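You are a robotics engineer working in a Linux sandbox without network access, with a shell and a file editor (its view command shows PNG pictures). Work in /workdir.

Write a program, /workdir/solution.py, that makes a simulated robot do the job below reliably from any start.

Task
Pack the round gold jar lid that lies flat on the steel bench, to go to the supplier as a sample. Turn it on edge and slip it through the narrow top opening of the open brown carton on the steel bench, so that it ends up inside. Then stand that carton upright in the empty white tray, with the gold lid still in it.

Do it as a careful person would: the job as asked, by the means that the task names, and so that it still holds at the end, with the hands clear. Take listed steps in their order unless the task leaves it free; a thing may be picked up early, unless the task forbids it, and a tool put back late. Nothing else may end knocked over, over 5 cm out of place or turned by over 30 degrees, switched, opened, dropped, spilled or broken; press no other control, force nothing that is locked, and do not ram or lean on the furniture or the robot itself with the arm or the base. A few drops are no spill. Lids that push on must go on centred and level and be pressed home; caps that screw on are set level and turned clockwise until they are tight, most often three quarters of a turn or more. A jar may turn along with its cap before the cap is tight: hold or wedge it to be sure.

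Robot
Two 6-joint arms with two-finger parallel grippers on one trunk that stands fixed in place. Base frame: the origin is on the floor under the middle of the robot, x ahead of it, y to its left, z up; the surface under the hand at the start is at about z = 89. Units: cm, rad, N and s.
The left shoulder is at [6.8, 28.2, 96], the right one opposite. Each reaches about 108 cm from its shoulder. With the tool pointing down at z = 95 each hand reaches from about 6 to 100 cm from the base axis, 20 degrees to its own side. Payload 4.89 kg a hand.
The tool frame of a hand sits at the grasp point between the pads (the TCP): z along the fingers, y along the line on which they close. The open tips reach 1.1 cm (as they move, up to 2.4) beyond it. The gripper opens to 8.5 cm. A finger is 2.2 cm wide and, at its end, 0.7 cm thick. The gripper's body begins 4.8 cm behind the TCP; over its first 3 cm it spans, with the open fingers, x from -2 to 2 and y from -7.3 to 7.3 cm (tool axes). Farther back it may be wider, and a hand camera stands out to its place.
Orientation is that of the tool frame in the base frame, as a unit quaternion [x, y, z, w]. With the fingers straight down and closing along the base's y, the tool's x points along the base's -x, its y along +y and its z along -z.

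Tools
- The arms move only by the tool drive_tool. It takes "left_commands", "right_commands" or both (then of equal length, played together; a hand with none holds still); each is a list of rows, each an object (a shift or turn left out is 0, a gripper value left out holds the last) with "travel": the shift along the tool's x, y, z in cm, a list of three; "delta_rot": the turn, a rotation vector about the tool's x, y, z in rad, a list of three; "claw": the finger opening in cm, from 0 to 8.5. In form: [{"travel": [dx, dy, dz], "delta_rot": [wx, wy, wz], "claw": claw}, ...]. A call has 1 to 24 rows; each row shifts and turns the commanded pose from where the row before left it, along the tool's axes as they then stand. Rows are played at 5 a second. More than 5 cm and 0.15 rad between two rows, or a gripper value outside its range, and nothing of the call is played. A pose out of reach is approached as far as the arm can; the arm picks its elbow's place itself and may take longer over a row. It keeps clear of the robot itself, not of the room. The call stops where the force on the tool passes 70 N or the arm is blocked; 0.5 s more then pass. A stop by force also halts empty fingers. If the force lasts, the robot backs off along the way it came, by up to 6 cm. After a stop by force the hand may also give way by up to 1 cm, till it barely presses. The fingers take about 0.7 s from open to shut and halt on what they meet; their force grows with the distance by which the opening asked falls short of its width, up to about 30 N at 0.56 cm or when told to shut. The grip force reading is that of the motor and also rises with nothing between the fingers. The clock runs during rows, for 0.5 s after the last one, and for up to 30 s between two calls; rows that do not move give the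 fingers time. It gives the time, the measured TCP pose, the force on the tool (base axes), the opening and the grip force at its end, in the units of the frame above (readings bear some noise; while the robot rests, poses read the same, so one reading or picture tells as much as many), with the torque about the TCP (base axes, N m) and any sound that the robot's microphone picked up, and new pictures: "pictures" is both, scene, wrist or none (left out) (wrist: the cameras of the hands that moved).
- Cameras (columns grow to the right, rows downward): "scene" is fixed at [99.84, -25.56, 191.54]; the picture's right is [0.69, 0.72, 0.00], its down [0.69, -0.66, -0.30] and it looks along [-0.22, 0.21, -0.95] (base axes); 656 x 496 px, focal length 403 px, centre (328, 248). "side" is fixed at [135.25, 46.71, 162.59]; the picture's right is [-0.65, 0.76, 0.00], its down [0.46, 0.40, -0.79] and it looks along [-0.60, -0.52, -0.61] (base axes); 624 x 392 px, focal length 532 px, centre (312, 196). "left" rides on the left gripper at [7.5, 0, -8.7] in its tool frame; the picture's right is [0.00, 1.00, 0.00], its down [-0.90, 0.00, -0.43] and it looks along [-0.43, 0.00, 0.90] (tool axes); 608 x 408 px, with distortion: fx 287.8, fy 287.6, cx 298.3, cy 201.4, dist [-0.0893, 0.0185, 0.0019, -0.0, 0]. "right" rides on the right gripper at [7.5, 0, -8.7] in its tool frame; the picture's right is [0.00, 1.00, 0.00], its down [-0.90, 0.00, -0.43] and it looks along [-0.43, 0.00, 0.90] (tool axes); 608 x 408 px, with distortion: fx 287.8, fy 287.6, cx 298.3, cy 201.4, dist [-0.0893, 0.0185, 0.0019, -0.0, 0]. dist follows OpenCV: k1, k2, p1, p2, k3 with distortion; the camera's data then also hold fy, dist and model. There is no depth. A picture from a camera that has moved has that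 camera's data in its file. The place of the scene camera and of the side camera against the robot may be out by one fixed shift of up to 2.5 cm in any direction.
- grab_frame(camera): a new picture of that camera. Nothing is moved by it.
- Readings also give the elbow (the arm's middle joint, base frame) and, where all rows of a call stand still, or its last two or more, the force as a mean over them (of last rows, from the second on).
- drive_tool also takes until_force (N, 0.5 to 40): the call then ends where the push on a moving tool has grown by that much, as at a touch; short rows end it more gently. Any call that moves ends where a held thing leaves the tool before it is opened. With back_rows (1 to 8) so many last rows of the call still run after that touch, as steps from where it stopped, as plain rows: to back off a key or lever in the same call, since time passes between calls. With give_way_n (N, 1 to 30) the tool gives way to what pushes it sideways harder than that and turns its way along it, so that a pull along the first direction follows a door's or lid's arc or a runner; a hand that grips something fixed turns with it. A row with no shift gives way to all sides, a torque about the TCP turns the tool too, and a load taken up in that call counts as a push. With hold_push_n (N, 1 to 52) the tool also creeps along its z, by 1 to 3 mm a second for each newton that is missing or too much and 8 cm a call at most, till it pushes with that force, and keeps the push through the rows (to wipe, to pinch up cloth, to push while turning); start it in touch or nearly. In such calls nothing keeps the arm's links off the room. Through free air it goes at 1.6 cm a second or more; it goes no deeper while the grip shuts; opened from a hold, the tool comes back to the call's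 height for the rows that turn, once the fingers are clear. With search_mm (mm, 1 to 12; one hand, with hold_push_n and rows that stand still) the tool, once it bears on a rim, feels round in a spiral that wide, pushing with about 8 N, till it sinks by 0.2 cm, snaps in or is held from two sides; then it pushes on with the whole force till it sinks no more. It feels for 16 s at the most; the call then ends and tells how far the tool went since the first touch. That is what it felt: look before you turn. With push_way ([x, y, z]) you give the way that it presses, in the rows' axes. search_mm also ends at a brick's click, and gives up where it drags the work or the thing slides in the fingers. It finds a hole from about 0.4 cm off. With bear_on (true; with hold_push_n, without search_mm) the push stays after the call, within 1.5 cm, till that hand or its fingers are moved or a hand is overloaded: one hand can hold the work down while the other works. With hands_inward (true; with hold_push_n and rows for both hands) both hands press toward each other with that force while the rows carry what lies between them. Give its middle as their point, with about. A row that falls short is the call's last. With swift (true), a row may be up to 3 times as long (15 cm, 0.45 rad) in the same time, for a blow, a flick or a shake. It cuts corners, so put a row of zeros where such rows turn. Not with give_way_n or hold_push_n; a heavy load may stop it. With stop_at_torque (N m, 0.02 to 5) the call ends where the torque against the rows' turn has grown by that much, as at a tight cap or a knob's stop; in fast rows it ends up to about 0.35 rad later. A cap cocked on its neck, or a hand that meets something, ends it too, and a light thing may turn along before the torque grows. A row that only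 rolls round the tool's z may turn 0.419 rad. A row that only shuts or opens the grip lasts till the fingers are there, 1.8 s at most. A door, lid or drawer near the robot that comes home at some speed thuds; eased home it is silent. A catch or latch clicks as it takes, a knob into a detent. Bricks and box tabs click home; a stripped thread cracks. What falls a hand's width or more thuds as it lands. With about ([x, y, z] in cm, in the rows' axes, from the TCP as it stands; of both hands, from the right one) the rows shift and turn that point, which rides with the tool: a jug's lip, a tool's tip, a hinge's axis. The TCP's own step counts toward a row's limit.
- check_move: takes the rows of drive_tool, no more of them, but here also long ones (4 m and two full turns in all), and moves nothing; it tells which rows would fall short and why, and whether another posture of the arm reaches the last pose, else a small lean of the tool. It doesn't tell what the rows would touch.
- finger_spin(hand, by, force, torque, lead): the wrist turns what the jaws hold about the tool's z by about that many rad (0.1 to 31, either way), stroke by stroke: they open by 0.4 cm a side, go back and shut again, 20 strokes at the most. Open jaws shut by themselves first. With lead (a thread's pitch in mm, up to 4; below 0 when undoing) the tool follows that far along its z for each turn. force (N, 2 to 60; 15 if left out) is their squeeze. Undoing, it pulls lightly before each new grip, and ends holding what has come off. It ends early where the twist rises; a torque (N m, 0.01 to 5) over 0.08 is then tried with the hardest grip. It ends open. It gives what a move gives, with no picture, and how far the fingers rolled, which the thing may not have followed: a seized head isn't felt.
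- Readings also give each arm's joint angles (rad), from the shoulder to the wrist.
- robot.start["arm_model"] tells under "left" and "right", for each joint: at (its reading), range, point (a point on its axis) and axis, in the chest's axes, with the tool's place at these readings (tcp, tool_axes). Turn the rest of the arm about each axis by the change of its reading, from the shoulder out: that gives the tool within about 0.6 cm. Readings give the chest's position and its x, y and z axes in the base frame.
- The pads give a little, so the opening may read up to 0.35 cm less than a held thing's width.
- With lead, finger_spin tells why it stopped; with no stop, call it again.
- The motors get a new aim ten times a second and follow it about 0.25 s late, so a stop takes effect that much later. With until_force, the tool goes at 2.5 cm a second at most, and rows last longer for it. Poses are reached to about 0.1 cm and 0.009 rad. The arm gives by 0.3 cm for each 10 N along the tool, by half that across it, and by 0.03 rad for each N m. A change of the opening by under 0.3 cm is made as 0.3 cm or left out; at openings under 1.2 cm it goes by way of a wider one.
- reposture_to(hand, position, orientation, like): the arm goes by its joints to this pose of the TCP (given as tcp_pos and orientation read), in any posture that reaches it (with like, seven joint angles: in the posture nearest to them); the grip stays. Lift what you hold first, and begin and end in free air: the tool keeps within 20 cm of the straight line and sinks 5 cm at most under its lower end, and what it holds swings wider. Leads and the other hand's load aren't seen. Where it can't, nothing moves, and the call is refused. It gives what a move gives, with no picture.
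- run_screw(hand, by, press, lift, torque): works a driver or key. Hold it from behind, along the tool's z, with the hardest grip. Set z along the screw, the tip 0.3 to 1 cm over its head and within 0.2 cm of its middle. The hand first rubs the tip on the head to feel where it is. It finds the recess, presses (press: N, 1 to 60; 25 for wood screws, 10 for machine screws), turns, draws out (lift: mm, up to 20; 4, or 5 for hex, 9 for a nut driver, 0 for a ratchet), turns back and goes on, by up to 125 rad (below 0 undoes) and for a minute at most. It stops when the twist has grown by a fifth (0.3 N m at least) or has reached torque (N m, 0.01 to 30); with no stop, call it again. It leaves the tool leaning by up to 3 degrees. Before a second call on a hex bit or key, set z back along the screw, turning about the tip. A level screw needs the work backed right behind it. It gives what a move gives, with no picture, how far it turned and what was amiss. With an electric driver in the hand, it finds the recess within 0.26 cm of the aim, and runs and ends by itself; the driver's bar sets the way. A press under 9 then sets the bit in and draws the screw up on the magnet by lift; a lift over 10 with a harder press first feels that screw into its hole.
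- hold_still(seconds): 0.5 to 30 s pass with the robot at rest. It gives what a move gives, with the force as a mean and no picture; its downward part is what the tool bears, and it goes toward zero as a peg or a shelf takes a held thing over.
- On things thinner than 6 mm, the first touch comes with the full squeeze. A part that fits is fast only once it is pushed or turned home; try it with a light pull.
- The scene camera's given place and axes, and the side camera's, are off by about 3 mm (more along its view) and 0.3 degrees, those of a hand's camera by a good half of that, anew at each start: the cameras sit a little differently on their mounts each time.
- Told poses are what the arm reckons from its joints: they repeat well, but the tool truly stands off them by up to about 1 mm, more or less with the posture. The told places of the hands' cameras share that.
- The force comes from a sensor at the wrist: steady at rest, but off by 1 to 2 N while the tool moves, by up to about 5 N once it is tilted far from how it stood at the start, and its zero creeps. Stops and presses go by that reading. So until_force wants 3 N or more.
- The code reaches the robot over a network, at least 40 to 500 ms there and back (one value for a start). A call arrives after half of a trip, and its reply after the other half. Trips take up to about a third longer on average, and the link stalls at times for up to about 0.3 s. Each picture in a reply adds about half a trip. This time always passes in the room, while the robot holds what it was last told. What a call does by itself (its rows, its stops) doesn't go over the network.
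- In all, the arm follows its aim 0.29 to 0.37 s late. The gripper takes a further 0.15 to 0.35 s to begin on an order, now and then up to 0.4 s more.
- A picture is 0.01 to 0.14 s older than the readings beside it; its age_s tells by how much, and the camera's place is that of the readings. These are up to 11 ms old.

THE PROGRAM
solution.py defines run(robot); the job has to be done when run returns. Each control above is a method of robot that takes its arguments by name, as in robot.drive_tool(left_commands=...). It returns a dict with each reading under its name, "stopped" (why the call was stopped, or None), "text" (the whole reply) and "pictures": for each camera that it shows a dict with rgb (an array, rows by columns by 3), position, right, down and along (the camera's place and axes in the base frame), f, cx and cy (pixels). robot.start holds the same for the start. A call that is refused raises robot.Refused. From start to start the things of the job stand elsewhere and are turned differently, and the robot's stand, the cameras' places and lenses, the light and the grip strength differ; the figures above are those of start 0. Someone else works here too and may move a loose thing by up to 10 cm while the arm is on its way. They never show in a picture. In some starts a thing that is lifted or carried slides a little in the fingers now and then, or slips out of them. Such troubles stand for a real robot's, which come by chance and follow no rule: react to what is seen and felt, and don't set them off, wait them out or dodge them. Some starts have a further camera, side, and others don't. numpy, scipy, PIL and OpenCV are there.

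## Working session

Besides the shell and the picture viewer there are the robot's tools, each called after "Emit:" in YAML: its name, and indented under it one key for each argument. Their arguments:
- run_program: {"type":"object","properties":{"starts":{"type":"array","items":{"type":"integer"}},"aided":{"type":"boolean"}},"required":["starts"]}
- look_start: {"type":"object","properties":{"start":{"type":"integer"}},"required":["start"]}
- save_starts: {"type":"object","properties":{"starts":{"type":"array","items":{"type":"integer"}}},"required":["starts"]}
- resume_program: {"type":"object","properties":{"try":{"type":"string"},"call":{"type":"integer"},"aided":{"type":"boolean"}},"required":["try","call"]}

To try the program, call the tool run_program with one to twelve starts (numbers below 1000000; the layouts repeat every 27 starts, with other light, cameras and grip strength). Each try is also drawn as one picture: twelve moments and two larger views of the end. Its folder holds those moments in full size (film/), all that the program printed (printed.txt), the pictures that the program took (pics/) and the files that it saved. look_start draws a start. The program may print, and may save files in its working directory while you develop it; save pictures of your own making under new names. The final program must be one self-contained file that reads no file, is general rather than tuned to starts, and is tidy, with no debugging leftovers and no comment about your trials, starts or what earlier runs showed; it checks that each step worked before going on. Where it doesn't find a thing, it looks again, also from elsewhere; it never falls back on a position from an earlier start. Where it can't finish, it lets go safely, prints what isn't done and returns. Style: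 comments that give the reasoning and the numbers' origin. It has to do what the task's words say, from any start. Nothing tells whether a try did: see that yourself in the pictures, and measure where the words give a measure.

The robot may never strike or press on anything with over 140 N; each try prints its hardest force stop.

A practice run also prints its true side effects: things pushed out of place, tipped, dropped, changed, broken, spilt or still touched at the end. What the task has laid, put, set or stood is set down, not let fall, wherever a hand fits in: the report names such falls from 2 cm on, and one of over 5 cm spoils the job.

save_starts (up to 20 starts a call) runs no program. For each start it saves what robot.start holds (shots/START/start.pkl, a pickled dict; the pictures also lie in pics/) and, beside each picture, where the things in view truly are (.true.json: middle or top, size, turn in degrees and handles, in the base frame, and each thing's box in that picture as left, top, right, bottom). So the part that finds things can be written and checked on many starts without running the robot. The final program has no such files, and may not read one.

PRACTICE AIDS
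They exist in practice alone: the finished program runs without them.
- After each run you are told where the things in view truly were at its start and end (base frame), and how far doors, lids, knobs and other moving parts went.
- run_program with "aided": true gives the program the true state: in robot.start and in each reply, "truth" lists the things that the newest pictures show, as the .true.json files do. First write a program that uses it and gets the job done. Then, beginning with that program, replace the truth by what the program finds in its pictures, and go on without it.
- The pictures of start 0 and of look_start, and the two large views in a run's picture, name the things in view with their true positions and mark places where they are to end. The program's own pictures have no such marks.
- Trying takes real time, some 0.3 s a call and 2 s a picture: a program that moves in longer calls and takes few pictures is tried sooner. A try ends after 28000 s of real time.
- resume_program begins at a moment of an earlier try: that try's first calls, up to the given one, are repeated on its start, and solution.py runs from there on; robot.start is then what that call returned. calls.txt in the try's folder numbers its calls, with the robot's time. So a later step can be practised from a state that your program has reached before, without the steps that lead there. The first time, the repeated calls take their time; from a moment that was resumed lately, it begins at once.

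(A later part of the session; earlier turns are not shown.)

```bash
cd /workdir && cat src/d_job.py
```

```text
# ---------------------------------------------------------------- the job

CAMERA = np.array([7.5, 0, -8.7])       # in the tool's frame
# The flat lid is taken with the fingers 30 degrees below level: any lower, and the hand's plug
# would touch the bench. The pads' lower corners are then 0.15 over the bench, just past the
# lid's middle, which lies at AT_TIPS in the tool's frame.
LOW_PITCH = np.radians(60)
AT_TIPS = np.array([-0.68, 0, 1.66])
PAD_END, PAD_HALF = 2.13, 1.1           # a pad's end beyond the TCP when shut on the lid; half its width
LID_OPENING = 7.0
SAG = 1.5                               # how far the lid may slide down in the fingers and still swing
CARRY = TRAY_RIM + 2.6                  # a carried load's bottom over the bench: low, with room to slide
GRIP_DEPTH = 2.4                        # the TCP under the carton's rim


def lid_load(rest=None, middle=AT_TIPS, upright=None):
    """`rest` is the pose at which the load can be let go if the work has to be broken off."""
    return SimpleNamespace(name="lid", width=2 * LID_RADIUS, balls=[(*middle, LID_RADIUS)], rest=rest,
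                           middle=middle, upright=upright)


def upright_lid_load(grip, middle, upright):
    """The lid taken on edge. It is put back with a tilt: from 0.45 on it lies down again."""
    pitch = 0 if abs(upright) > 0.55 else upright + (0.55 if upright <= 0 else -0.55)
    return lid_load(np.append(grip[:4], pitch), middle, upright)


def carton_load(grip):
    """Two balls on the carton's middle line cover what reaches out beyond the fingers."""
    balls = [(*(-depth * UP @ tool_axes(grip)), 4.5) for depth in (0, 3)]
    return SimpleNamespace(name="carton", width=2 * CARTON_HALF[0] + 0.05, balls=balls, rest=grip)


def low_pose(lid, yaw):
    """The pose that grips the flat lying lid."""
    return pose_for(lid + UP * LID_HEIGHT / 2, AT_TIPS, yaw, LOW_PITCH)


def swing_poses(lid, foot, yaw, turn):
    """From the low pose to the lid standing on edge at `foot`. The hand turns while it is upright."""
    over, upright = (LID_RADIUS + SAG) * UP, LOW_PITCH - np.pi / 2
    return np.array([pose_for(place, AT_TIPS, *angles) for place, *angles in (
        (lid + over, yaw, LOW_PITCH), (foot + over, yaw, LOW_PITCH), (foot + over, yaw, 0.26),
        (foot + over, yaw + turn, 0.26), (foot + over, yaw + turn, upright),
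        (foot + LID_RADIUS * UP, yaw + turn, upright))])


def tip_pose(place, height, yaw, pitch):
    """The pose with the lowest point of the pads at this height over the place."""
    return pose_for(place + height * UP, (-PAD_HALF * np.sign(pitch), 0, PAD_END), yaw, pitch)


def drop_pose(carton, side, pitch, load):
    """The pose with the lid in the mouth, and the camera on the flap's side (1) or the other (-1).

    The fingertips stay 0.2 over the rim: inside they would have no room to open. Where the lid
    has slid aside, the hand makes up for it, and from 0.6 on it rises along the flap's slope.
    """
    yaw = carton.pose[3] + side * np.pi / 2
    pose = tip_pose(carton.mouth, 0.2, yaw, pitch)
    aside = (pose[:3] + tool_axes(pose) @ load.middle - carton.mouth) @ carton.back if load else 0
    return pose + (*(max(-aside - 0.6, 0) * UP - aside * carton.back), 0, 0)


def grip_pose(carton, side, lean):
    """The pose with the pads on the carton's narrow walls, and the camera on that side.

    The hand may lean away from the flap, which adds reach where the flap is on the far side.
    """
    return np.array([*(carton.mouth - GRIP_DEPTH * UP), carton.pose[3] + side * np.pi / 2, side * lean])


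def first(results):
    return next((r for r in results if r is not None), None)


class Job:
    """A plan names a hand and the pose where it starts, and is rated by its ease and its cost."""

    def __init__(self, robot):
        self.robot = robot
        self.hands = [Hand(robot, "left"), Hand(robot, "right")]
        self.cameras = [name for name in ("scene", "right", "left", "side") if name in robot.start["pictures"]]
        self.lid = self.carton = self.tray = self.tray_in_scene = self.cutter = None
        self.ground = np.zeros((0, 3))      # places where things were seen, so that there is bench
        self.packed = False
        self.setbacks, self.dice = 0, np.random.default_rng(0)

    # Getting about

    def things(self, hand, carton, tray=True):
        """What this hand has to keep clear of, as a tree of points."""
        clouds = [other.parked_surface() for other in self.hands if other is not hand]
        clouds += [thing.skin() for thing in (self.cutter, carton) if thing]
        if tray and self.tray:
            clouds.append(self.tray.rim())
        return cKDTree(np.vstack(clouds))

    def ranked(self, plans):
        """The plans that have room, best first. Each setback gives the lesser ones more of a chance."""
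        chance = 0.3 * min(self.setbacks, 4)
        return sorted((plan for plan in plans if plan.ease >= TIGHT),
                      key=lambda plan: plan.cost - plan.ease + chance * self.dice.random())

    def park(self, hand):
        if length(hand.pose[:3] - hand.park[:3]) > 2:
            way = hand.route(hand.park, self.things(hand, self.carton), hand.opening)
            if way is None:
                raise Setback(f"the {hand.name} hand has no free way back")
            hand.follow(way)

    def first_open(self, plans, opening):
        """The first plan that has a free way to its start, which is noted in it; or None."""
        for plan in plans[:12]:
            plan.way = plan.hand.route(plan.start, self.things(plan.hand, self.carton), opening or plan.hand.opening)
            if plan.way is not None:
                return plan
        return None

    def begin(self, plans, opening, purpose):
        """Go to the start of the first open plan, with the other hand parked."""
        plan = self.first_open(plans, opening)
        if plan is None:
            raise Setback("no hand has room to " + purpose)
        for other in self.hands:
            if other is not plan.hand:
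                self.park(other)
        plan.hand.follow(plan.way, *((2.5, 0.12) if plan.hand.load else ()), opening=opening)
        return plan

    def close_in(self, plans, see, nearer, opening, purpose):
        """Approach a thing with a look at the plan's start and another at the `nearer` pose.

        `see` tells how far the thing is from where it was expected. If that is more than the
        cameras account for, it has been moved, and the plans are made anew.
        """
        for _ in range(5):
            plan = self.begin(plans(), opening, purpose)
            off = see(plan.hand)
            if off == np.inf:
                break
            if off < 1:
                plan.hand.follow([nearer(plan)], 2.5)
                if see(plan.hand) < 0.8:
                    return plan
                plan.hand.follow([plan.start], 2.5)
        raise Setback(f"things are not where they should be to {purpose}")

    def clear_hands(self):
        """After a setback: put back what a hand still holds, and get the hands off the bench."""
        standing = self.carton and not any(hand.holds() and hand.load.name == "carton" for hand in self.hands)
        if standing:
            self.trace_carton()
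        for hand in self.hands:
            if hand.holds():
                # The lid first leaves the carton's mouth and flap; the carton only has to clear the tray.
                over_flap = BENCH + CARTON_HEIGHT + 9 - hand.pose[2]
                hand.follow([raised(hand.pose, np.clip(over_flap, 0.1, 7) if standing else 2)], 1.5)
                way = hand.route(raised(hand.load.rest, CARRY), self.things(hand, standing and self.carton),
                                 hand.opening)
                if way is None:
                    raise Setback(f"the {hand.load.name} has no free way back")
                hand.follow(way, 2.5, 0.12)
                hand.set_down(hand.load.rest, 8.5)
            if hand.pose[2] < BENCH + CARTON_HEIGHT + 5:
                hand.let_go(8.5)
                hand.follow([raised(hand.pose, 7)], 2)
            hand.load = None

    # Looking

    def view(self, camera):
        return View(self.robot.grab_frame(camera=camera)["pictures"][camera])

    def look_down(self, eye, purpose):
        """Bring a hand's camera to this place, looking about straight down."""
        plans = []
        for hand in self.hands:
            poses = np.array([pose_for(eye, CAMERA, yaw, pitch)
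                              for yaw, pitch in grid(np.radians(range(0, 360, 15)), (0.15, 0.44))])
            plans += [SimpleNamespace(hand=hand, start=pose, ease=ease, cost=hand.effort(hand.pose, pose))
                      for pose, ease in zip(poses, hand.ease(poses, self.things(hand, self.carton)))]
        return self.begin(self.ranked(plans), 8.5, purpose).hand

    def search(self, find):
        """Carry a camera over the bench until `find` makes something out. From 40 up it covers 55."""
        for eye in grid((58, 72), (30, 0, -30), [BENCH + 40]):
            try:
                found = find(self.view(self.look_down(eye, "search the bench").name))
            except Setback:
                continue
            if found is not None:
                return found
        return None

    def survey(self):
        """With both hands out of the way, find roughly where everything is."""
        for hand in self.hands:
            self.park(hand)
        views = [self.view(camera) for camera in self.cameras]
        self.cutter = self.cutter or find_cutter(views) or self.search(lambda view: find_cutter([view]))
        self.tray_in_scene = find_tray(views[0])
        tray = self.tray_in_scene or first(map(find_tray, views[1:])) or self.search(find_tray)
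        if tray is None:
            raise Setback("the tray is not to be seen")
        # A hand's camera knows its own place better than a fixed one does.
        self.tray = first(find_tray(view, tray, 4) for view in views[1:3]) or tray
        carton = (first(find_carton(view, self.tray) for view in views)
                  or self.search(lambda view: find_carton(view, self.tray)))
        if carton is None:
            raise Setback("no upright carton is to be seen")
        self.carton, self.lid = carton, find_lid(views)
        places = (self.tray.rim(), carton.mouth, self.lid, self.cutter and self.cutter.pose[:3])
        self.ground = np.vstack([self.ground, *(place for place in places if place is not None)])

    def see_lid(self, hand):
        """Take the lid's place from this hand's camera, and tell by how much it had been off."""
        lid = find_lid([self.view(hand.name)], self.lid)
        if lid is None:
            return np.inf
        lid[2] = floor_at(lid, self.tray)
        off, self.lid = length((lid - self.lid)[:2]), lid
        return off

    def see_carton(self, hand, view=None):
        """Take the carton's pose from this hand's camera, and tell by how much it had been off."""
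        view = view or self.view(hand.name)
        view.disregard(hand.balls())
        carton = find_carton(view, self.tray, self.carton)
        if carton is None:
            return MOVED if self.trace_carton() else np.inf
        off, self.carton = length(carton.skin() - self.carton.skin()).max(), carton
        return off

    def see_lid_and_carton(self, hand):
        """The same with the lid in the hand, which may have slid or turned there."""
        hand.check_hold()
        view, load = self.view(hand.name), hand.load
        middle, upright = find_held_lid(view, hand.pose) or (load.middle, load.upright)
        turned = abs(upright - load.upright) > 0.15      # less is the picture's own doubt
        hand.load = upright_lid_load(load.rest, middle, upright if turned else load.upright)
        if abs(hand.load.upright) > 0.6:                 # the fingers would lie on the flap
            raise Setback("the lid has turned between the fingers")
        return max(self.see_carton(hand, view), length(middle - load.middle), MOVED * turned)

    def trace_carton(self):
        """Whether the first camera that shows the carton shows it at a new place; that is then taken."""
        for view in map(self.view, self.cameras):
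            carton = find_carton(view, self.tray, self.carton)
            if carton:
                moved = length(carton.mouth - self.carton.mouth) > view.doubt + 1
                self.carton = carton if moved else self.carton
                return moved
        return False

    def lid_shows_in_carton(self):
        """Look straight down into the carton. On its floor the lid shows 4 to 7 cm2, on its rim 13."""
        for _ in range(3):
            hand = self.look_down(self.carton.mouth + 19 * UP, "look into the carton")
            view = self.view(hand.name)
            if self.see_carton(hand, view) < 3.5:
                gold = self.carton.gold_inside(view)
                if gold > 10:
                    raise Setback("the lid lies on top of the carton")
                return gold > 1
        raise Setback("the carton is not where it was seen")

    def in_tray(self):
        """An upright carton's middle is at least 1.9 inside the rim or as far outside."""
        return self.tray.depth_inside(self.carton.mouth) > 0

    def check_tray(self):
        """Hold the tray against the scene camera's own earlier picture, so that its offset drops out."""
        view, before = self.view("scene"), self.tray_in_scene
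        tray = before and find_tray(view, before, least_fit=0.35)     # the arm may hide half of it
        if tray and np.abs(before.depth_inside(tray.rim())).max() > 1.5:
            raise Setback("the tray has been moved")

    # The lid

    def drop_plans(self, hand, carton, pitches=(0, 0.44, -0.44)):
        """Ways to put the lid in. A lean adds reach; from the flap's side the camera sees most."""
        plans, things = [], self.things(hand, None)
        for side, pitch in itertools.product((1, -1), pitches):
            pose = drop_pose(carton, side, pitch, hand.load)
            start = raised(pose, 7)
            plans.append(SimpleNamespace(hand=hand, start=start, side=side, pitch=pitch,
                                         ease=hand.ease(sampled([start, pose]), things, 5).min(),
                                         cost=abs(pitch) + 0.2 * (side < 0) + hand.effort(hand.pose, pose)))
        return self.ranked(plans)

    def lid_plans(self, lid, carton):
        """Ways to take the lid and stand it on edge, where it lies or a little towards the hand."""
        plans, front = [], min(lid[0], self.ground[:, 0].min())
        for hand in self.hands:
            things = self.things(hand, carton)
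            for drop, yaw in itertools.product(self.drop_plans(hand, carton)[:1], np.radians(range(0, 360, 8))):
                grip = low_pose(lid, yaw)
                start = raised(grip, 8) - (*(3 * heading(yaw)), 0, 0)
                at_grip = hand.ease(sampled([start, raised(grip, 2), grip]), things, LID_OPENING).min()
                if at_grip < TIGHT:
                    continue
                for back, turn in itertools.product((0, 5, 10), (0, 0.7, -0.7, 1.4, -1.4)):
                    foot = lid - back * heading(yaw)
                    if foot[0] < front:
                        continue
                    foot[2] = floor_at(foot, self.tray)
                    again = tip_pose(foot, 0.4, yaw + turn, drop.pitch)
                    way = sampled([*swing_poses(lid, foot, yaw, turn), again, raised(again, 14)], 3, 0.2)
                    ease = min(at_grip, hand.ease(way, things, 5.6, lid_load()).min())
                    cost = (0.5 * hand.effort(hand.pose, start) + hand.effort(again, drop.start) + drop.cost
                            - drop.ease + 0.06 * back + 0.4 * abs(turn))
                    plans.append(SimpleNamespace(hand=hand, start=start, yaw=yaw, foot=foot, turn=turn,
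                                                 pitch=drop.pitch, ease=ease, cost=cost))
                    if ease >= at_grip:
                        break
        return self.ranked(plans)

    def take_flat_lid(self):
        plan = self.close_in(lambda: self.lid_plans(self.lid, self.carton), self.see_lid,
                             lambda plan: raised(low_pose(self.lid, plan.yaw), 2), LID_OPENING, "take the lid")
        self.check_tray()
        if self.trace_carton():
            raise Setback("the carton has been moved")
        hand, grip = plan.hand, low_pose(self.lid, plan.yaw)
        # The open tips touch the bench 0.32 under the pose at which the shut ones just clear it.
        if not hand.follow([raised(grip, 0.4)], 0.5, touch=5):
            hand.follow([raised(grip, -1)], 0.2, touch=5)
        if abs(hand.pose[2] + 0.32 - grip[2]) > 0.55:
            raise Setback("the fingers did not meet the bench beside the lid")
        grip[2] = hand.pose[2] + 0.32
        hand.follow([grip])
        hand.take(lid_load(grip), 3.8)
        return plan

    def turn_lid_on_edge(self, plan):
        """Stand the lid up and take it anew, deep between the pads: their tips alone would lose it."""
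        hand, yaw = plan.hand, plan.yaw + plan.turn
        *swing, standing = swing_poses(self.lid, plan.foot, plan.yaw, plan.turn)
        self.lid = None
        hand.follow(swing, 1.5)
        hand.set_down(standing, 5.7)
        hand.follow([tip_pose(plan.foot, 0.4, yaw, plan.pitch)], 0.6, 0.1)
        foot = find_lid_on_edge(self.view(hand.name), plan.foot, yaw)
        if foot is None:
            raise Setback("the lid does not stand on edge")
        grip = tip_pose(foot, 0.4, yaw, plan.pitch)
        hand.follow([grip])
        middle = (foot + LID_RADIUS * UP - grip[:3]) @ tool_axes(grip)
        hand.take(upright_lid_load(grip, middle, plan.pitch), 3.8)
        hand.follow([raised(grip, CARRY)], 2)

    def put_lid_in(self, hand):
        """Let go only when the lid has entered without a touch and the carton is still round it."""
        def drop(plan):
            return drop_pose(self.carton, plan.side, plan.pitch, hand.load)

        for _ in range(3):
            plan = self.close_in(lambda: self.drop_plans(hand, self.carton, [hand.load.upright]),
                                 self.see_lid_and_carton, lambda plan: raised(drop(plan), 3), None,
                                 "put the lid in")
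            pose = drop(plan)
            if not hand.follow([pose], 0.5, touch=4) and self.see_lid_and_carton(hand) < 1:
                hand.check_hold()
                hand.let_go(5.3)
            hand.follow([raised(pose, 8)], 2)
            if hand.load is None:
                return
        raise Setback("the lid does not go into the mouth")

    # The carton

    def carry_plans(self, carton, spots, costs, turns):
        """Ways to take this carton and stand it at one of the spots, turned by one of the turns."""
        plans = []
        which, turn = grid(range(len(spots)), np.append(turns, np.subtract(turns, 2 * np.pi))).T
        which = which.astype(int)
        for hand, side, lean in itertools.product(self.hands, (-1, 1), (0, 0.26, 0.52)):
            things, grip = self.things(hand, None, False), grip_pose(carton, side, lean)
            start = drawn_back(grip, 7.5)
            at_grip = hand.ease(np.array([start, grip, raised(grip, CARRY)]), things).min()
            if at_grip < TIGHT:
                continue
            goals = np.tile(grip, (len(turn), 1))
            goals[:, :3] = spots[which] + (CARTON_HEIGHT - GRIP_DEPTH) * UP
            goals[:, 3] += turn
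            ease = np.min([hand.ease(p, things) for p in (goals, raised(goals, CARRY), drawn_back(goals, 8))], 0)
            ease = np.minimum(ease, at_grip)
            cost = costs[which] + 0.2 * np.abs(turn) + lean + 0.2 * (side > 0) + hand.effort(hand.pose, grip)
            for i in np.argsort(cost - ease)[:8]:
                way = hand.ease(raised(sampled([grip, goals[i]]), CARRY), things, 7.3, carton_load(grip))
                plans.append(SimpleNamespace(hand=hand, start=start, side=side, lean=lean, goal=goals[i],
                                             ease=min(ease[i], way.min()), cost=cost[i]))
        return self.ranked(plans)

    def tray_plans(self, carton):
        # The carton's corners lie 4.2 from its middle; 6.7 leaves 2.5 for the doubt about the tray.
        a, b = np.subtract(TRAY_HALF, 6.7)
        spots = grid(np.linspace(-a, a, 7), np.linspace(-b, b, 5), [0]) @ self.tray.axes.T + self.tray.middle
        spots[:, 2] = BENCH + TRAY_FLOOR
        costs = 0.35 * (TRAY_HALF[1] - self.tray.depth_inside(spots)) + 0.02 * length(spots - carton.mouth)
        return self.carry_plans(carton, spots, costs, np.radians(range(0, 360, 20)))

    def move_carton(self, plans):
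        """`plans` gives the ways to carry the carton from where it was last seen."""
        plan = self.close_in(lambda: plans(self.carton), self.see_carton,
                             lambda plan: drawn_back(grip_pose(self.carton, plan.side, plan.lean), 4.7),
                             8.5, "carry the carton")
        hand, goal, grip = plan.hand, plan.goal, grip_pose(self.carton, plan.side, plan.lean)
        if hand.follow([drawn_back(grip, 4.5), grip], 0.5, touch=4):
            raise Setback("the fingers met the carton's rim")
        # 0.4 short of its width the jaws hold the light carton well below their full force.
        hand.take(carton_load(grip), 6.9)
        hand.follow([raised(grip, CARRY)], 1.5)
        hand.follow([raised(grip, CARRY), raised(goal, CARRY)], 2.2, 0.1)
        self.check_tray()
        hand.set_down(goal, 8.5)
        self.carton = Carton([*(goal[:3] + GRIP_DEPTH * UP), goal[3] - plan.side * np.pi / 2, 0])
        hand.follow([drawn_back(hand.pose, 8)], 2)

    # Making room

    def free_spots(self, near):
        """Spots of bare bench between the places where things were seen, the nearest first."""
        spots = grid(range(-30, 31, 6), range(-30, 31, 6), [0]) + (*near[:2], BENCH)
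        spots = spots[(Delaunay(self.ground[:, :2]).find_simplex(spots[:, :2]) >= 0)
                      & (self.tray.depth_inside(spots) < -7.5)]
        return spots[np.argsort(length(spots - near))]

    def lift_plans(self, spot):
        """Ways to take the flat lid from above and lay it down at the spot."""
        plans = []
        for hand in self.hands:
            things = self.things(hand, self.carton)
            for yaw, pitch in grid(np.radians(range(0, 360, 15)), (0, 0.35, -0.35)):
                grip, goal = (tip_pose(place, 0.3, yaw, pitch) for place in (self.lid, spot))
                poses = np.array([raised(pose, by) for pose in (grip, goal) for by in (0, 3, 6, 9)])
                plans.append(SimpleNamespace(hand=hand, start=poses[3], goal=goal, yaw=yaw, pitch=pitch,
                                             ease=hand.ease(poses, things, 6).min(),
                                             cost=abs(pitch) + hand.effort(hand.pose, grip)))
        return self.ranked(plans)

    def shift_lid(self, spot):
        plan = self.close_in(lambda: self.lift_plans(spot), self.see_lid,
                             lambda plan: tip_pose(self.lid, 3, plan.yaw, plan.pitch), 6, "shift the lid")
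        hand, grip = plan.hand, tip_pose(self.lid, 0.3, plan.yaw, plan.pitch)
        if hand.follow([grip], 0.5, touch=5):
            raise Setback("the fingers met something beside the lid")
        hand.take(lid_load(grip, (self.lid + UP * LID_HEIGHT / 2 - grip[:3]) @ tool_axes(grip)), 3.8)
        hand.follow([raised(grip, CARRY)], 1.5)
        self.begin([SimpleNamespace(hand=hand, start=raised(plan.goal, CARRY))], None, "carry the lid")
        hand.set_down(plan.goal, 6)
        self.lid = spot
        hand.follow([raised(plan.goal, 9)], 2)

    def shift_plans(self, there, carton):
        """Ways to stand this carton as the other one stands."""
        return self.carry_plans(carton, there.mouth[None] - CARTON_HEIGHT * UP, np.zeros(1),
                                [(there.pose[3] - carton.pose[3]) % (2 * np.pi)])

    def lid_shifts(self):
        """For each free spot: the plans to get the lid there, those that go on from there, and the deed."""
        for spot in self.free_spots(self.lid):
            yield self.lift_plans(spot), partial(self.lid_plans, spot, self.carton), partial(self.shift_lid, spot)

    def carton_shifts(self, ways_on):
        """The same for the carton, at each eighth of a turn."""
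        for spot, turn in itertools.product(self.free_spots(self.carton.mouth), (0, 1, -1, 2, -2, 3, -3, 4)):
            if self.lid is None or length(spot - self.lid) > 10:
                there = Carton([*(spot + CARTON_HEIGHT * UP), self.carton.pose[3] + turn * np.pi / 4, 0])
                plans = partial(self.shift_plans, there)
                yield plans(self.carton), partial(ways_on, there), partial(self.move_carton, plans)

    def make_room(self, shifts, purpose):
        """Do the first shift that has 2 to spare in itself and in the step after it, else the roomiest."""
        best_ease, best = 0, None
        for plans, ways_on, deed in shifts:
            if plans and plans[0].ease > best_ease:
                ease = min(plans[0].ease, max((plan.ease for plan in ways_on()), default=0))
                if ease > best_ease and self.first_open(plans[:3], 8.5):
                    best_ease, best = ease, deed
            if best_ease > 2:
                break
        if best is None:
            raise Setback("no room can be made to " + purpose)
        best()

    # The whole

    def check_packed(self):
        """Whether the lid is in the carton. If it is not, it is known afterwards where it lies."""
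        self.packed = self.lid_shows_in_carton()
        if not self.packed and self.lid is None:
            self.survey()
            if self.lid is None:
                self.lid = self.search(lambda view: find_lid([view]))
            if self.lid is None:
                raise Setback("the lid is not to be seen")
        return self.packed

    def work(self):
        """Do step after step, each chosen by a look into the carton, until none is left."""
        for _ in range(6):
            if not self.check_packed():
                if self.first_open(self.lid_plans(self.lid, self.carton), LID_OPENING):
                    plan = self.take_flat_lid()
                    self.turn_lid_on_edge(plan)
                    self.put_lid_in(plan.hand)
                else:
                    carton_shifts = self.carton_shifts(partial(self.lid_plans, self.lid))
                    self.make_room(itertools.chain(self.lid_shifts(), carton_shifts), "take the lid")
            elif self.in_tray():
                return
            elif self.first_open(self.tray_plans(self.carton), 8.5):
                self.move_carton(self.tray_plans)
            else:
                self.make_room(self.carton_shifts(self.tray_plans), "reach the tray")
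        raise Setback("the steps do not lead to the end")


def run(robot):
    job = Job(robot)
    while job.setbacks < 14:
        try:
            job.clear_hands()
            job.survey()
            job.work()
            job.survey()
            if not job.in_tray():
                raise Setback("the carton is not in the tray")
            print("Done: the lid is in the carton, which stands in the tray.")
            return
        except (Setback, robot.Refused) as trouble:
            job.setbacks += 1
            print("Setback:", trouble)
    try:
        job.clear_hands()
        for hand in job.hands:
            job.park(hand)
    except (Setback, robot.Refused) as trouble:
        print("The hands could not be cleared:", trouble)
    print("Not done:", "" if job.packed else "the lid is not in the carton, and",
          "the carton does not stand in the tray.")
```

```bash
cd /workdir && cat src/c_move.py src/z_dev.py
```

```text
# ---------------------------------------------------------------- moving
#
# A hand's pose is (x, y, z, yaw, pitch): the jaws always close along a level line. Yaw is the
# heading of the camera's side. At pitch 0 the fingers point down; with a positive pitch they
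# point towards the camera's side, so that the camera comes to ride on top.

# Room to spare, in cm: less than TIGHT rules a move out, more than ROOMY brings nothing.
TIGHT, ROOMY = 0.8, 3.5


def tool_axes(poses):
    """The tool's x, y and z as columns."""
    side, sin, cos = heading(poses[..., 3]), np.sin(poses[..., 4:]), np.cos(poses[..., 4:])
    return np.stack([side * cos + UP * sin, np.cross(side, UP), side * sin - UP * cos], -1)


def pose_for(place, point, yaw, pitch):
    """The pose that brings this point of the tool's frame to that place."""
    pose = np.array([*place, yaw, pitch])
    pose[:3] -= tool_axes(pose) @ point
    return pose


def raised(poses, by):
    return poses + (0, 0, by, 0, 0)


def drawn_back(poses, by):
    """Poses moved back along the fingers."""
    return poses - by * np.concatenate([tool_axes(poses)[..., 2], 0 * poses[..., 3:]], -1)


def sampled(waypoints, step=2.0, turn=0.1):
    """Poses on the straight lines through the waypoints, no more than step and turn apart."""
    poses = [waypoints[0]]
    for a, b in zip(waypoints, waypoints[1:]):
        count = int(np.ceil(max(length((b - a)[:3]) / step, length((b - a)[3:]) / turn)))
        poses += list(np.linspace(a, b, count + 1)[1:])
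    return np.array(poses)


def hand_balls(opening, load):
    """Balls (x, y, z, radius) in the tool's frame that cover the hand and what it holds."""
    half = opening / 2
    pad = grid((-0.65, 0.65), [half + 0.35], (1.3, 0.1, -1.1), [0.7])
    jaw = np.vstack([pad, (0, half + 1.8, -3.2, 1.9), (0, 5.2, -6.8, 2.1)])     # pad and linkage
    body = [(0, 0, -7, 2.4), (-4.2, 0, -10.1, 2.4), (8.4, 0, -10.2, 2.6),       # palm, plug, camera
            (0, 0, -13, 4), (0, 0, -18, 4)]
    return np.vstack([jaw, jaw * (1, -1, 1, 1), body, *(load.balls if load else [])])


class Hand:
    """One arm: where its links lie for a pose of the tool, and the calls that move it."""

    ARM_RADII = np.array([7.5, 6, 5.5, 5.5, 5.5, 5.5, 6, 5.5, 5.5, 5])      # elbow to wrist

    def __init__(self, robot, name):
        self.robot, self.name, self.reply = robot, name, robot.start
        self.load, self.stuck_at = None, []     # what it holds; the poses at which it could not go on
        model, chest = robot.start["arm_model"][name], np.array(robot.start["chest position"])
        self.base, shoulder, _, elbow, wrist_1, wrist_2, _ = chest + model["point"]
        across, fingers = np.array(model["axis"][1]), np.array(model["tool_axes"][2])
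        self.hand_length = (chest + model["tcp"] - wrist_2) @ fingers
        wrist = chest + model["tcp"] - self.hand_length * fingers
        self.upper, self.fore, self.link = (length(np.cross(v, across)) for v in (
            elbow - shoulder, wrist_1 - elbow, wrist - wrist_1))
        self.offset = (wrist - self.base) @ across
        self.roll_limit = model["range"][6][1]
        # It waits high up on its own side, from where its camera overlooks the bench.
        self.park = np.array([54, 1.07 * self.base[1], BENCH + 39,
                              np.pi - 0.55 * np.sign(self.base[1]), -0.3])

    @property
    def opening(self):
        return self.reply[self.name + "_opening"]

    @property
    def axes(self):
        return Rotation.from_quat(self.reply[self.name + "_orientation"]).as_matrix()

    @property
    def pose(self):
        side, fingers = np.cross(UP, self.axes[:, 1]), self.axes[:, 2]
        return np.array([*self.reply[self.name + "_tcp_pos"], np.arctan2(side[1], side[0]),
                         np.arctan2(fingers @ side, -fingers[2])])

    def balls(self):
        """Balls round the hand and its load, where they now are in the room."""
        balls = hand_balls(self.opening, self.load)
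        return np.column_stack([self.pose[:3] + balls[:, :3] @ self.axes.T, balls[:, 3]])

    def links(self, poses):
        """The middles of the arm's balls, how far it is from full stretch, and the wrist's roll.

        Shoulder, elbow and first wrist joint turn in one upright plane, the wrist lies beside
        that plane by a fixed offset, and the elbow is up.
        """
        x, _, z = np.moveaxis(tool_axes(poses), -1, 0)
        wrist = poses[:, :3] - self.hand_length * z - self.base
        share = np.clip(self.offset / length(wrist[:, :2]), -1, 1)
        across = heading(np.arctan2(wrist[:, 1], wrist[:, 0]) + np.arccos(share))
        link = unit(np.cross(z, across))
        wrist_2 = wrist - self.link * link
        wrist_1 = wrist_2 - self.offset * across
        span = length(wrist_1)[:, None]
        along = np.clip((self.upper ** 2 + span ** 2 - self.fore ** 2) / (2 * span), 0, self.upper)
        elbow = (along * wrist_1 + np.sqrt(self.upper ** 2 - along ** 2) * np.cross(wrist_1, across)) / span
        middles = [elbow + (wrist_1 - elbow) * s for s in np.linspace(0, 1, 7)]
        middles += [(wrist_1 + wrist_2) / 2, wrist_2, wrist]
        roll = np.arctan2((z * np.cross(x, link)).sum(1), -(x * link).sum(1))
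        return self.base + np.stack(middles, 1), self.upper + self.fore - span[:, 0], roll

    def ease(self, poses, things, opening=8.5, load=None):
        """For each pose the least room, in cm: to the things, the bench, the own arm or a limit."""
        arm, stretch, roll = self.links(poses)
        ease = np.min([(arm[..., 2] - self.ARM_RADII).min(1) - BENCH, 2 * (stretch - 0.2),
                       20 * (self.roll_limit - 0.04 - np.abs(roll))], 0)
        open_ = ease > 0
        arm, poses = arm[open_], poses[open_]
        balls = hand_balls(opening, load or self.load)
        hand = poses[:, None, :3] + balls[:, :3] @ tool_axes(poses).transpose(0, 2, 1)
        gaps = [things.query(middles, distance_upper_bound=radii.max() + ROOMY)[0] - radii
                for middles, radii in ((arm, self.ARM_RADII), (hand, balls[:, 3]))]
        # The robot's own guard lets the balls come 1 nearer to the forearm, but stops the jaws' 1.2 sooner.
        radii = balls[:, 3] + np.where(np.abs(balls[:, 1]) > 5, 1.2, -1)
        gaps.append((length(hand[:, :, None] - arm[:, None, :7]) - self.ARM_RADII[:7]).min(2) - radii)
        ease[open_] = np.minimum(ease[open_], np.hstack(gaps).min(1))
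        return np.minimum(ease, ROOMY)

    def effort(self, start, goal):
        """A cost of the move. Its length only decides between about equally roomy plans.

        A goal near a pose at which the arm got stuck costs more than any room makes up for;
        there a turn counts by the way of the wrist, which lies 20 behind the fingers.
        """
        roll = self.links(np.array([start, goal]))[2]
        stuck = sum(length((goal - p)[:3]) + 20 * length(wrapped((goal - p)[3:])) < 18 for p in self.stuck_at)
        return 0.01 * length((goal - start)[:3]) + 0.2 * abs(roll[1] - roll[0]) + 2 * ROOMY * stuck

    def parked_surface(self):
        """Points on the parked arm, for the other arm to keep clear of."""
        balls = hand_balls(8.5, None)
        middles = np.vstack([self.links(self.park[None])[0][0],
                             self.park[:3] + balls[:, :3] @ tool_axes(self.park).T])
        radii = np.append(self.ARM_RADII, balls[:, 3]) + 2
        return (middles[:, None] + radii[:, None, None] * unit(grid(*[(-1, -0.3, 0.3, 1)] * 3))).reshape(-1, 3)

    def ways(self, start, goal):
        """Waypoints from start to goal, the plainest way first.

        A load is kept low as far as may be: a lid that falls from the carton's height can roll
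        off the bench. Detours go higher, nearer to the shoulder, or turn with the fingers down.
        """
        ends = np.array([start, goal])
        order = ends[:, 2].argsort()
        low, high = ends[order]
        for short_by in (8, 10, 12, 15, 18, 22) if self.load else ():
            share = short_by / max(length((high - low)[:2]), short_by)
            rise = np.array([[*(high + share * (low - high))[:2], z, *high[3:]] for z in (low[2], high[2])])
            yield np.array([start, *rise[order], goal])
        yield ends
        for nearer, higher, keep_pitch in itertools.product((0, 12), (0, 6, 14, 24), (1, 0)):
            above = ends.copy()
            above[:, 2] = high[2] + higher
            inner = above * (1, 1, 1, 1, keep_pitch)
            inner[:, :2] -= nearer * unit(inner[:, :2] - self.base[:2])
            yield np.array([start, *inner, goal] if nearer else [start, above[0], *inner, above[1], goal])

    def route(self, goal, things, opening):
        """The first way, round either side, that has as much room as its ends; else the roomiest, or None.

        With a load, 2 will do for the sake of a low way: the carton's place is then known to 0.5.
        """
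        start = self.pose
        wanted = min(self.ease(np.array([start, goal]), things, opening).min() - 0.2, 2 if self.load else ROOMY)
        short = wrapped(goal[3] - start[3])
        goals = [np.array([*goal[:3], start[3] + turn, goal[4]])
                 for turn in (short, short - 2 * np.pi * np.sign(short))]
        best = (min(TIGHT, wanted), None)
        for way in itertools.chain.from_iterable(zip(*(self.ways(start, goal) for goal in goals))):
            ease = self.ease(sampled(way), things, opening).min()
            if ease >= wanted:
                return way
            if ease > best[0]:
                best = (ease, way)
        return best[1]

    def drive(self, rows, **options):
        self.reply = self.robot.drive_tool(**{self.name + "_commands": rows}, **options)
        return self.reply["stopped"]

    def follow(self, waypoints, step=4.5, turn=0.13, opening=None, touch=None):
        """Go through the waypoints. With `touch` (N), tell whether a touch ended the move."""
        start = self.pose
        start[3] = waypoints[0][3] + wrapped(start[3] - waypoints[0][3])
        poses = sampled([start, *waypoints], step, turn)[1:]
        for first in range(0, len(poses), 24):
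            rows, place, axes = [], self.pose[:3], self.axes
            for pose in poses[first:first + 24]:
                rows.append({"travel": ((pose[:3] - place) @ axes).tolist(),
                             "delta_rot": Rotation.from_matrix(axes.T @ tool_axes(pose)).as_rotvec().tolist()})
                place, axes = pose[:3], tool_axes(pose)
            if opening is not None:
                rows[0]["claw"] = opening
            stopped = self.drive(rows, **({"until_force": touch} if touch else {}))
            if stopped and touch and "force" in stopped:
                return True
            if stopped and self.load:
                self.check_hold()
            # Poses are reached to 0.1 cm and 0.009 rad; long moves add a few times that.
            if stopped or length(self.pose[:3] - place) > 1.2 or np.abs(self.axes - axes).max() > 0.05:
                self.stuck_at.append(self.pose)
                raise Setback(f"the {self.name} hand did not arrive: {stopped or 'out of reach'}")
        return False

    def grip(self, opening):
        self.drive([{"claw": opening}] * 3)

    def holds(self):
        """The opening may read 0.35 under the load's width; jaws that shut on air show under 1 N."""
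        return (self.load is not None and abs(self.opening - self.load.width) < 0.35
                and self.reply[self.name + "_grasp_force"] > 3)

    def check_hold(self):
        if not self.holds():
            raise Setback(f"the {self.load.name} is not between the fingers")

    def take(self, load, opening):
        self.grip(opening)
        self.load = load
        self.check_hold()

    def set_down(self, pose, opening):
        """Lower the load until it touches, which is expected at this pose, and let go."""
        self.check_hold()
        if not self.follow([raised(pose, -1)], 0.3, touch=4):
            raise Setback(f"the {self.load.name} meets nothing to stand on")
        self.let_go(opening)

    def let_go(self, opening):
        self.load = None
        self.grip(opening)



# ================= development logging only
import time as _time
_LOG = open('log.txt', 'w'); _T = {}; _N = [0]
def _log(*a): print(*a, file=_LOG, flush=True)
def _r(v, n=2): return np.round(np.asarray(v, float), n).tolist()
class _Robot:
    def __init__(s, r): s.r = r; s.start = r.start; s.Refused = r.Refused; s.note(r.start)
    def note(s, reply):
        if reply.get('truth') is not None:
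            _T.clear(); _T.update({t['name']: t for t in reply['truth']})
    def drive_tool(s, **k):
        _N[0] += 1; r = s.r.drive_tool(**k); h = 'left' if 'left_commands' in k else 'right'
        _log(f"#{_N[0]} t{r['time']} {h} n{len(k[h+'_commands'])} p{r[h+'_tcp_pos']} o{r[h+'_opening']} g{r[h+'_grasp_force']} F{r[h+'_wrist_force']} q3 {r[h+'_joint angles'][3]} q6 {r[h+'_joint angles'][6]}", r.get('heard') or '', r['stopped'] or '', 'SHORT: ' + r['text'][:300] if 'short' in r['text'] or 'out of reach' in r['text'] else '')
        return r
    def grab_frame(s, **k):
        _N[0] += 1; r = s.r.grab_frame(**k); s.note(r)
        import glob as _g
        _log(f"#{_N[0]} pic {k['camera']}", *[f"{n}: {_T[n].get('centre') or _T[n].get('top')} y{_T[n].get('yaw')} t{_T[n].get('tilt')}" for n in ('lid', 'soap box', 'white drying tray') if n in _T])
        return r
    def __getattr__(s, n): return getattr(s.r, n)
def _wrap(name, show):
    f = globals()[name]
    def g(*a, **k):
        t = _time.process_time(); r = f(*a, **k); _log('   ', name, None if r is None else show(r, a), f'{_time.process_time()-t:.1f}s'); return r
    globals()[name] = g
def _err(p, n, key='centre'): return 'err %s' % _r(np.array(p[:2]) - _T[n][key][:2]) if n in _T else ''
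_wrap('find_lid', lambda r, a: f"{_r(r)} {_err(r, 'lid')}")
_wrap('find_carton', lambda c, a: f"{_r(c.pose[:3])} y{np.degrees(wrapped(c.pose[3])):.0f} f{c.scorer(a[0])(c.pose[None])[0]:.2f} gold {c.gold_inside(a[0]):.2f} {_err(c.mouth, 'soap box')}")
_wrap('find_tray', lambda c, a: f"{_r(c.pose[:3])} y{np.degrees(wrapped(c.pose[3])):.0f} {_err(c.middle, 'white drying tray', 'top')}")
_wrap('find_cutter', lambda c, a: _r(c.pose))
_wrap('find_lid_on_edge', lambda r, a: f"{_r(r)} shift {(r - a[1]) @ heading(a[2]):.2f} true {_r((np.array(_T['lid']['centre']) - a[1]) @ np.array([heading(a[2]), heading(a[2] + np.pi / 2), UP]).T) if 'lid' in _T else ''}")
_wrap('find_held_lid', lambda r, a: f'{_r(r[0])} up {np.degrees(r[1]):.0f}')
_go = Job.begin
def _go2(s, plans, opening, purpose):
    _log('>>', purpose, len(plans), plans and (plans[0].hand.name, *[f'{k} {_r(x, 1 if k != "pitch" else 2)}' for k, x in vars(plans[0]).items() if k not in ('hand', 'start', 'cost', 'way')])); return _go(s, plans, opening, purpose)
Job.begin = _go2
_si = Setback.__init__
def _si2(s, m): _log('!! SETBACK', m); Exception.__init__(s, m)
Setback.__init__ = _si2
_run = run
def run(robot):
    _run(_Robot(robot))
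```

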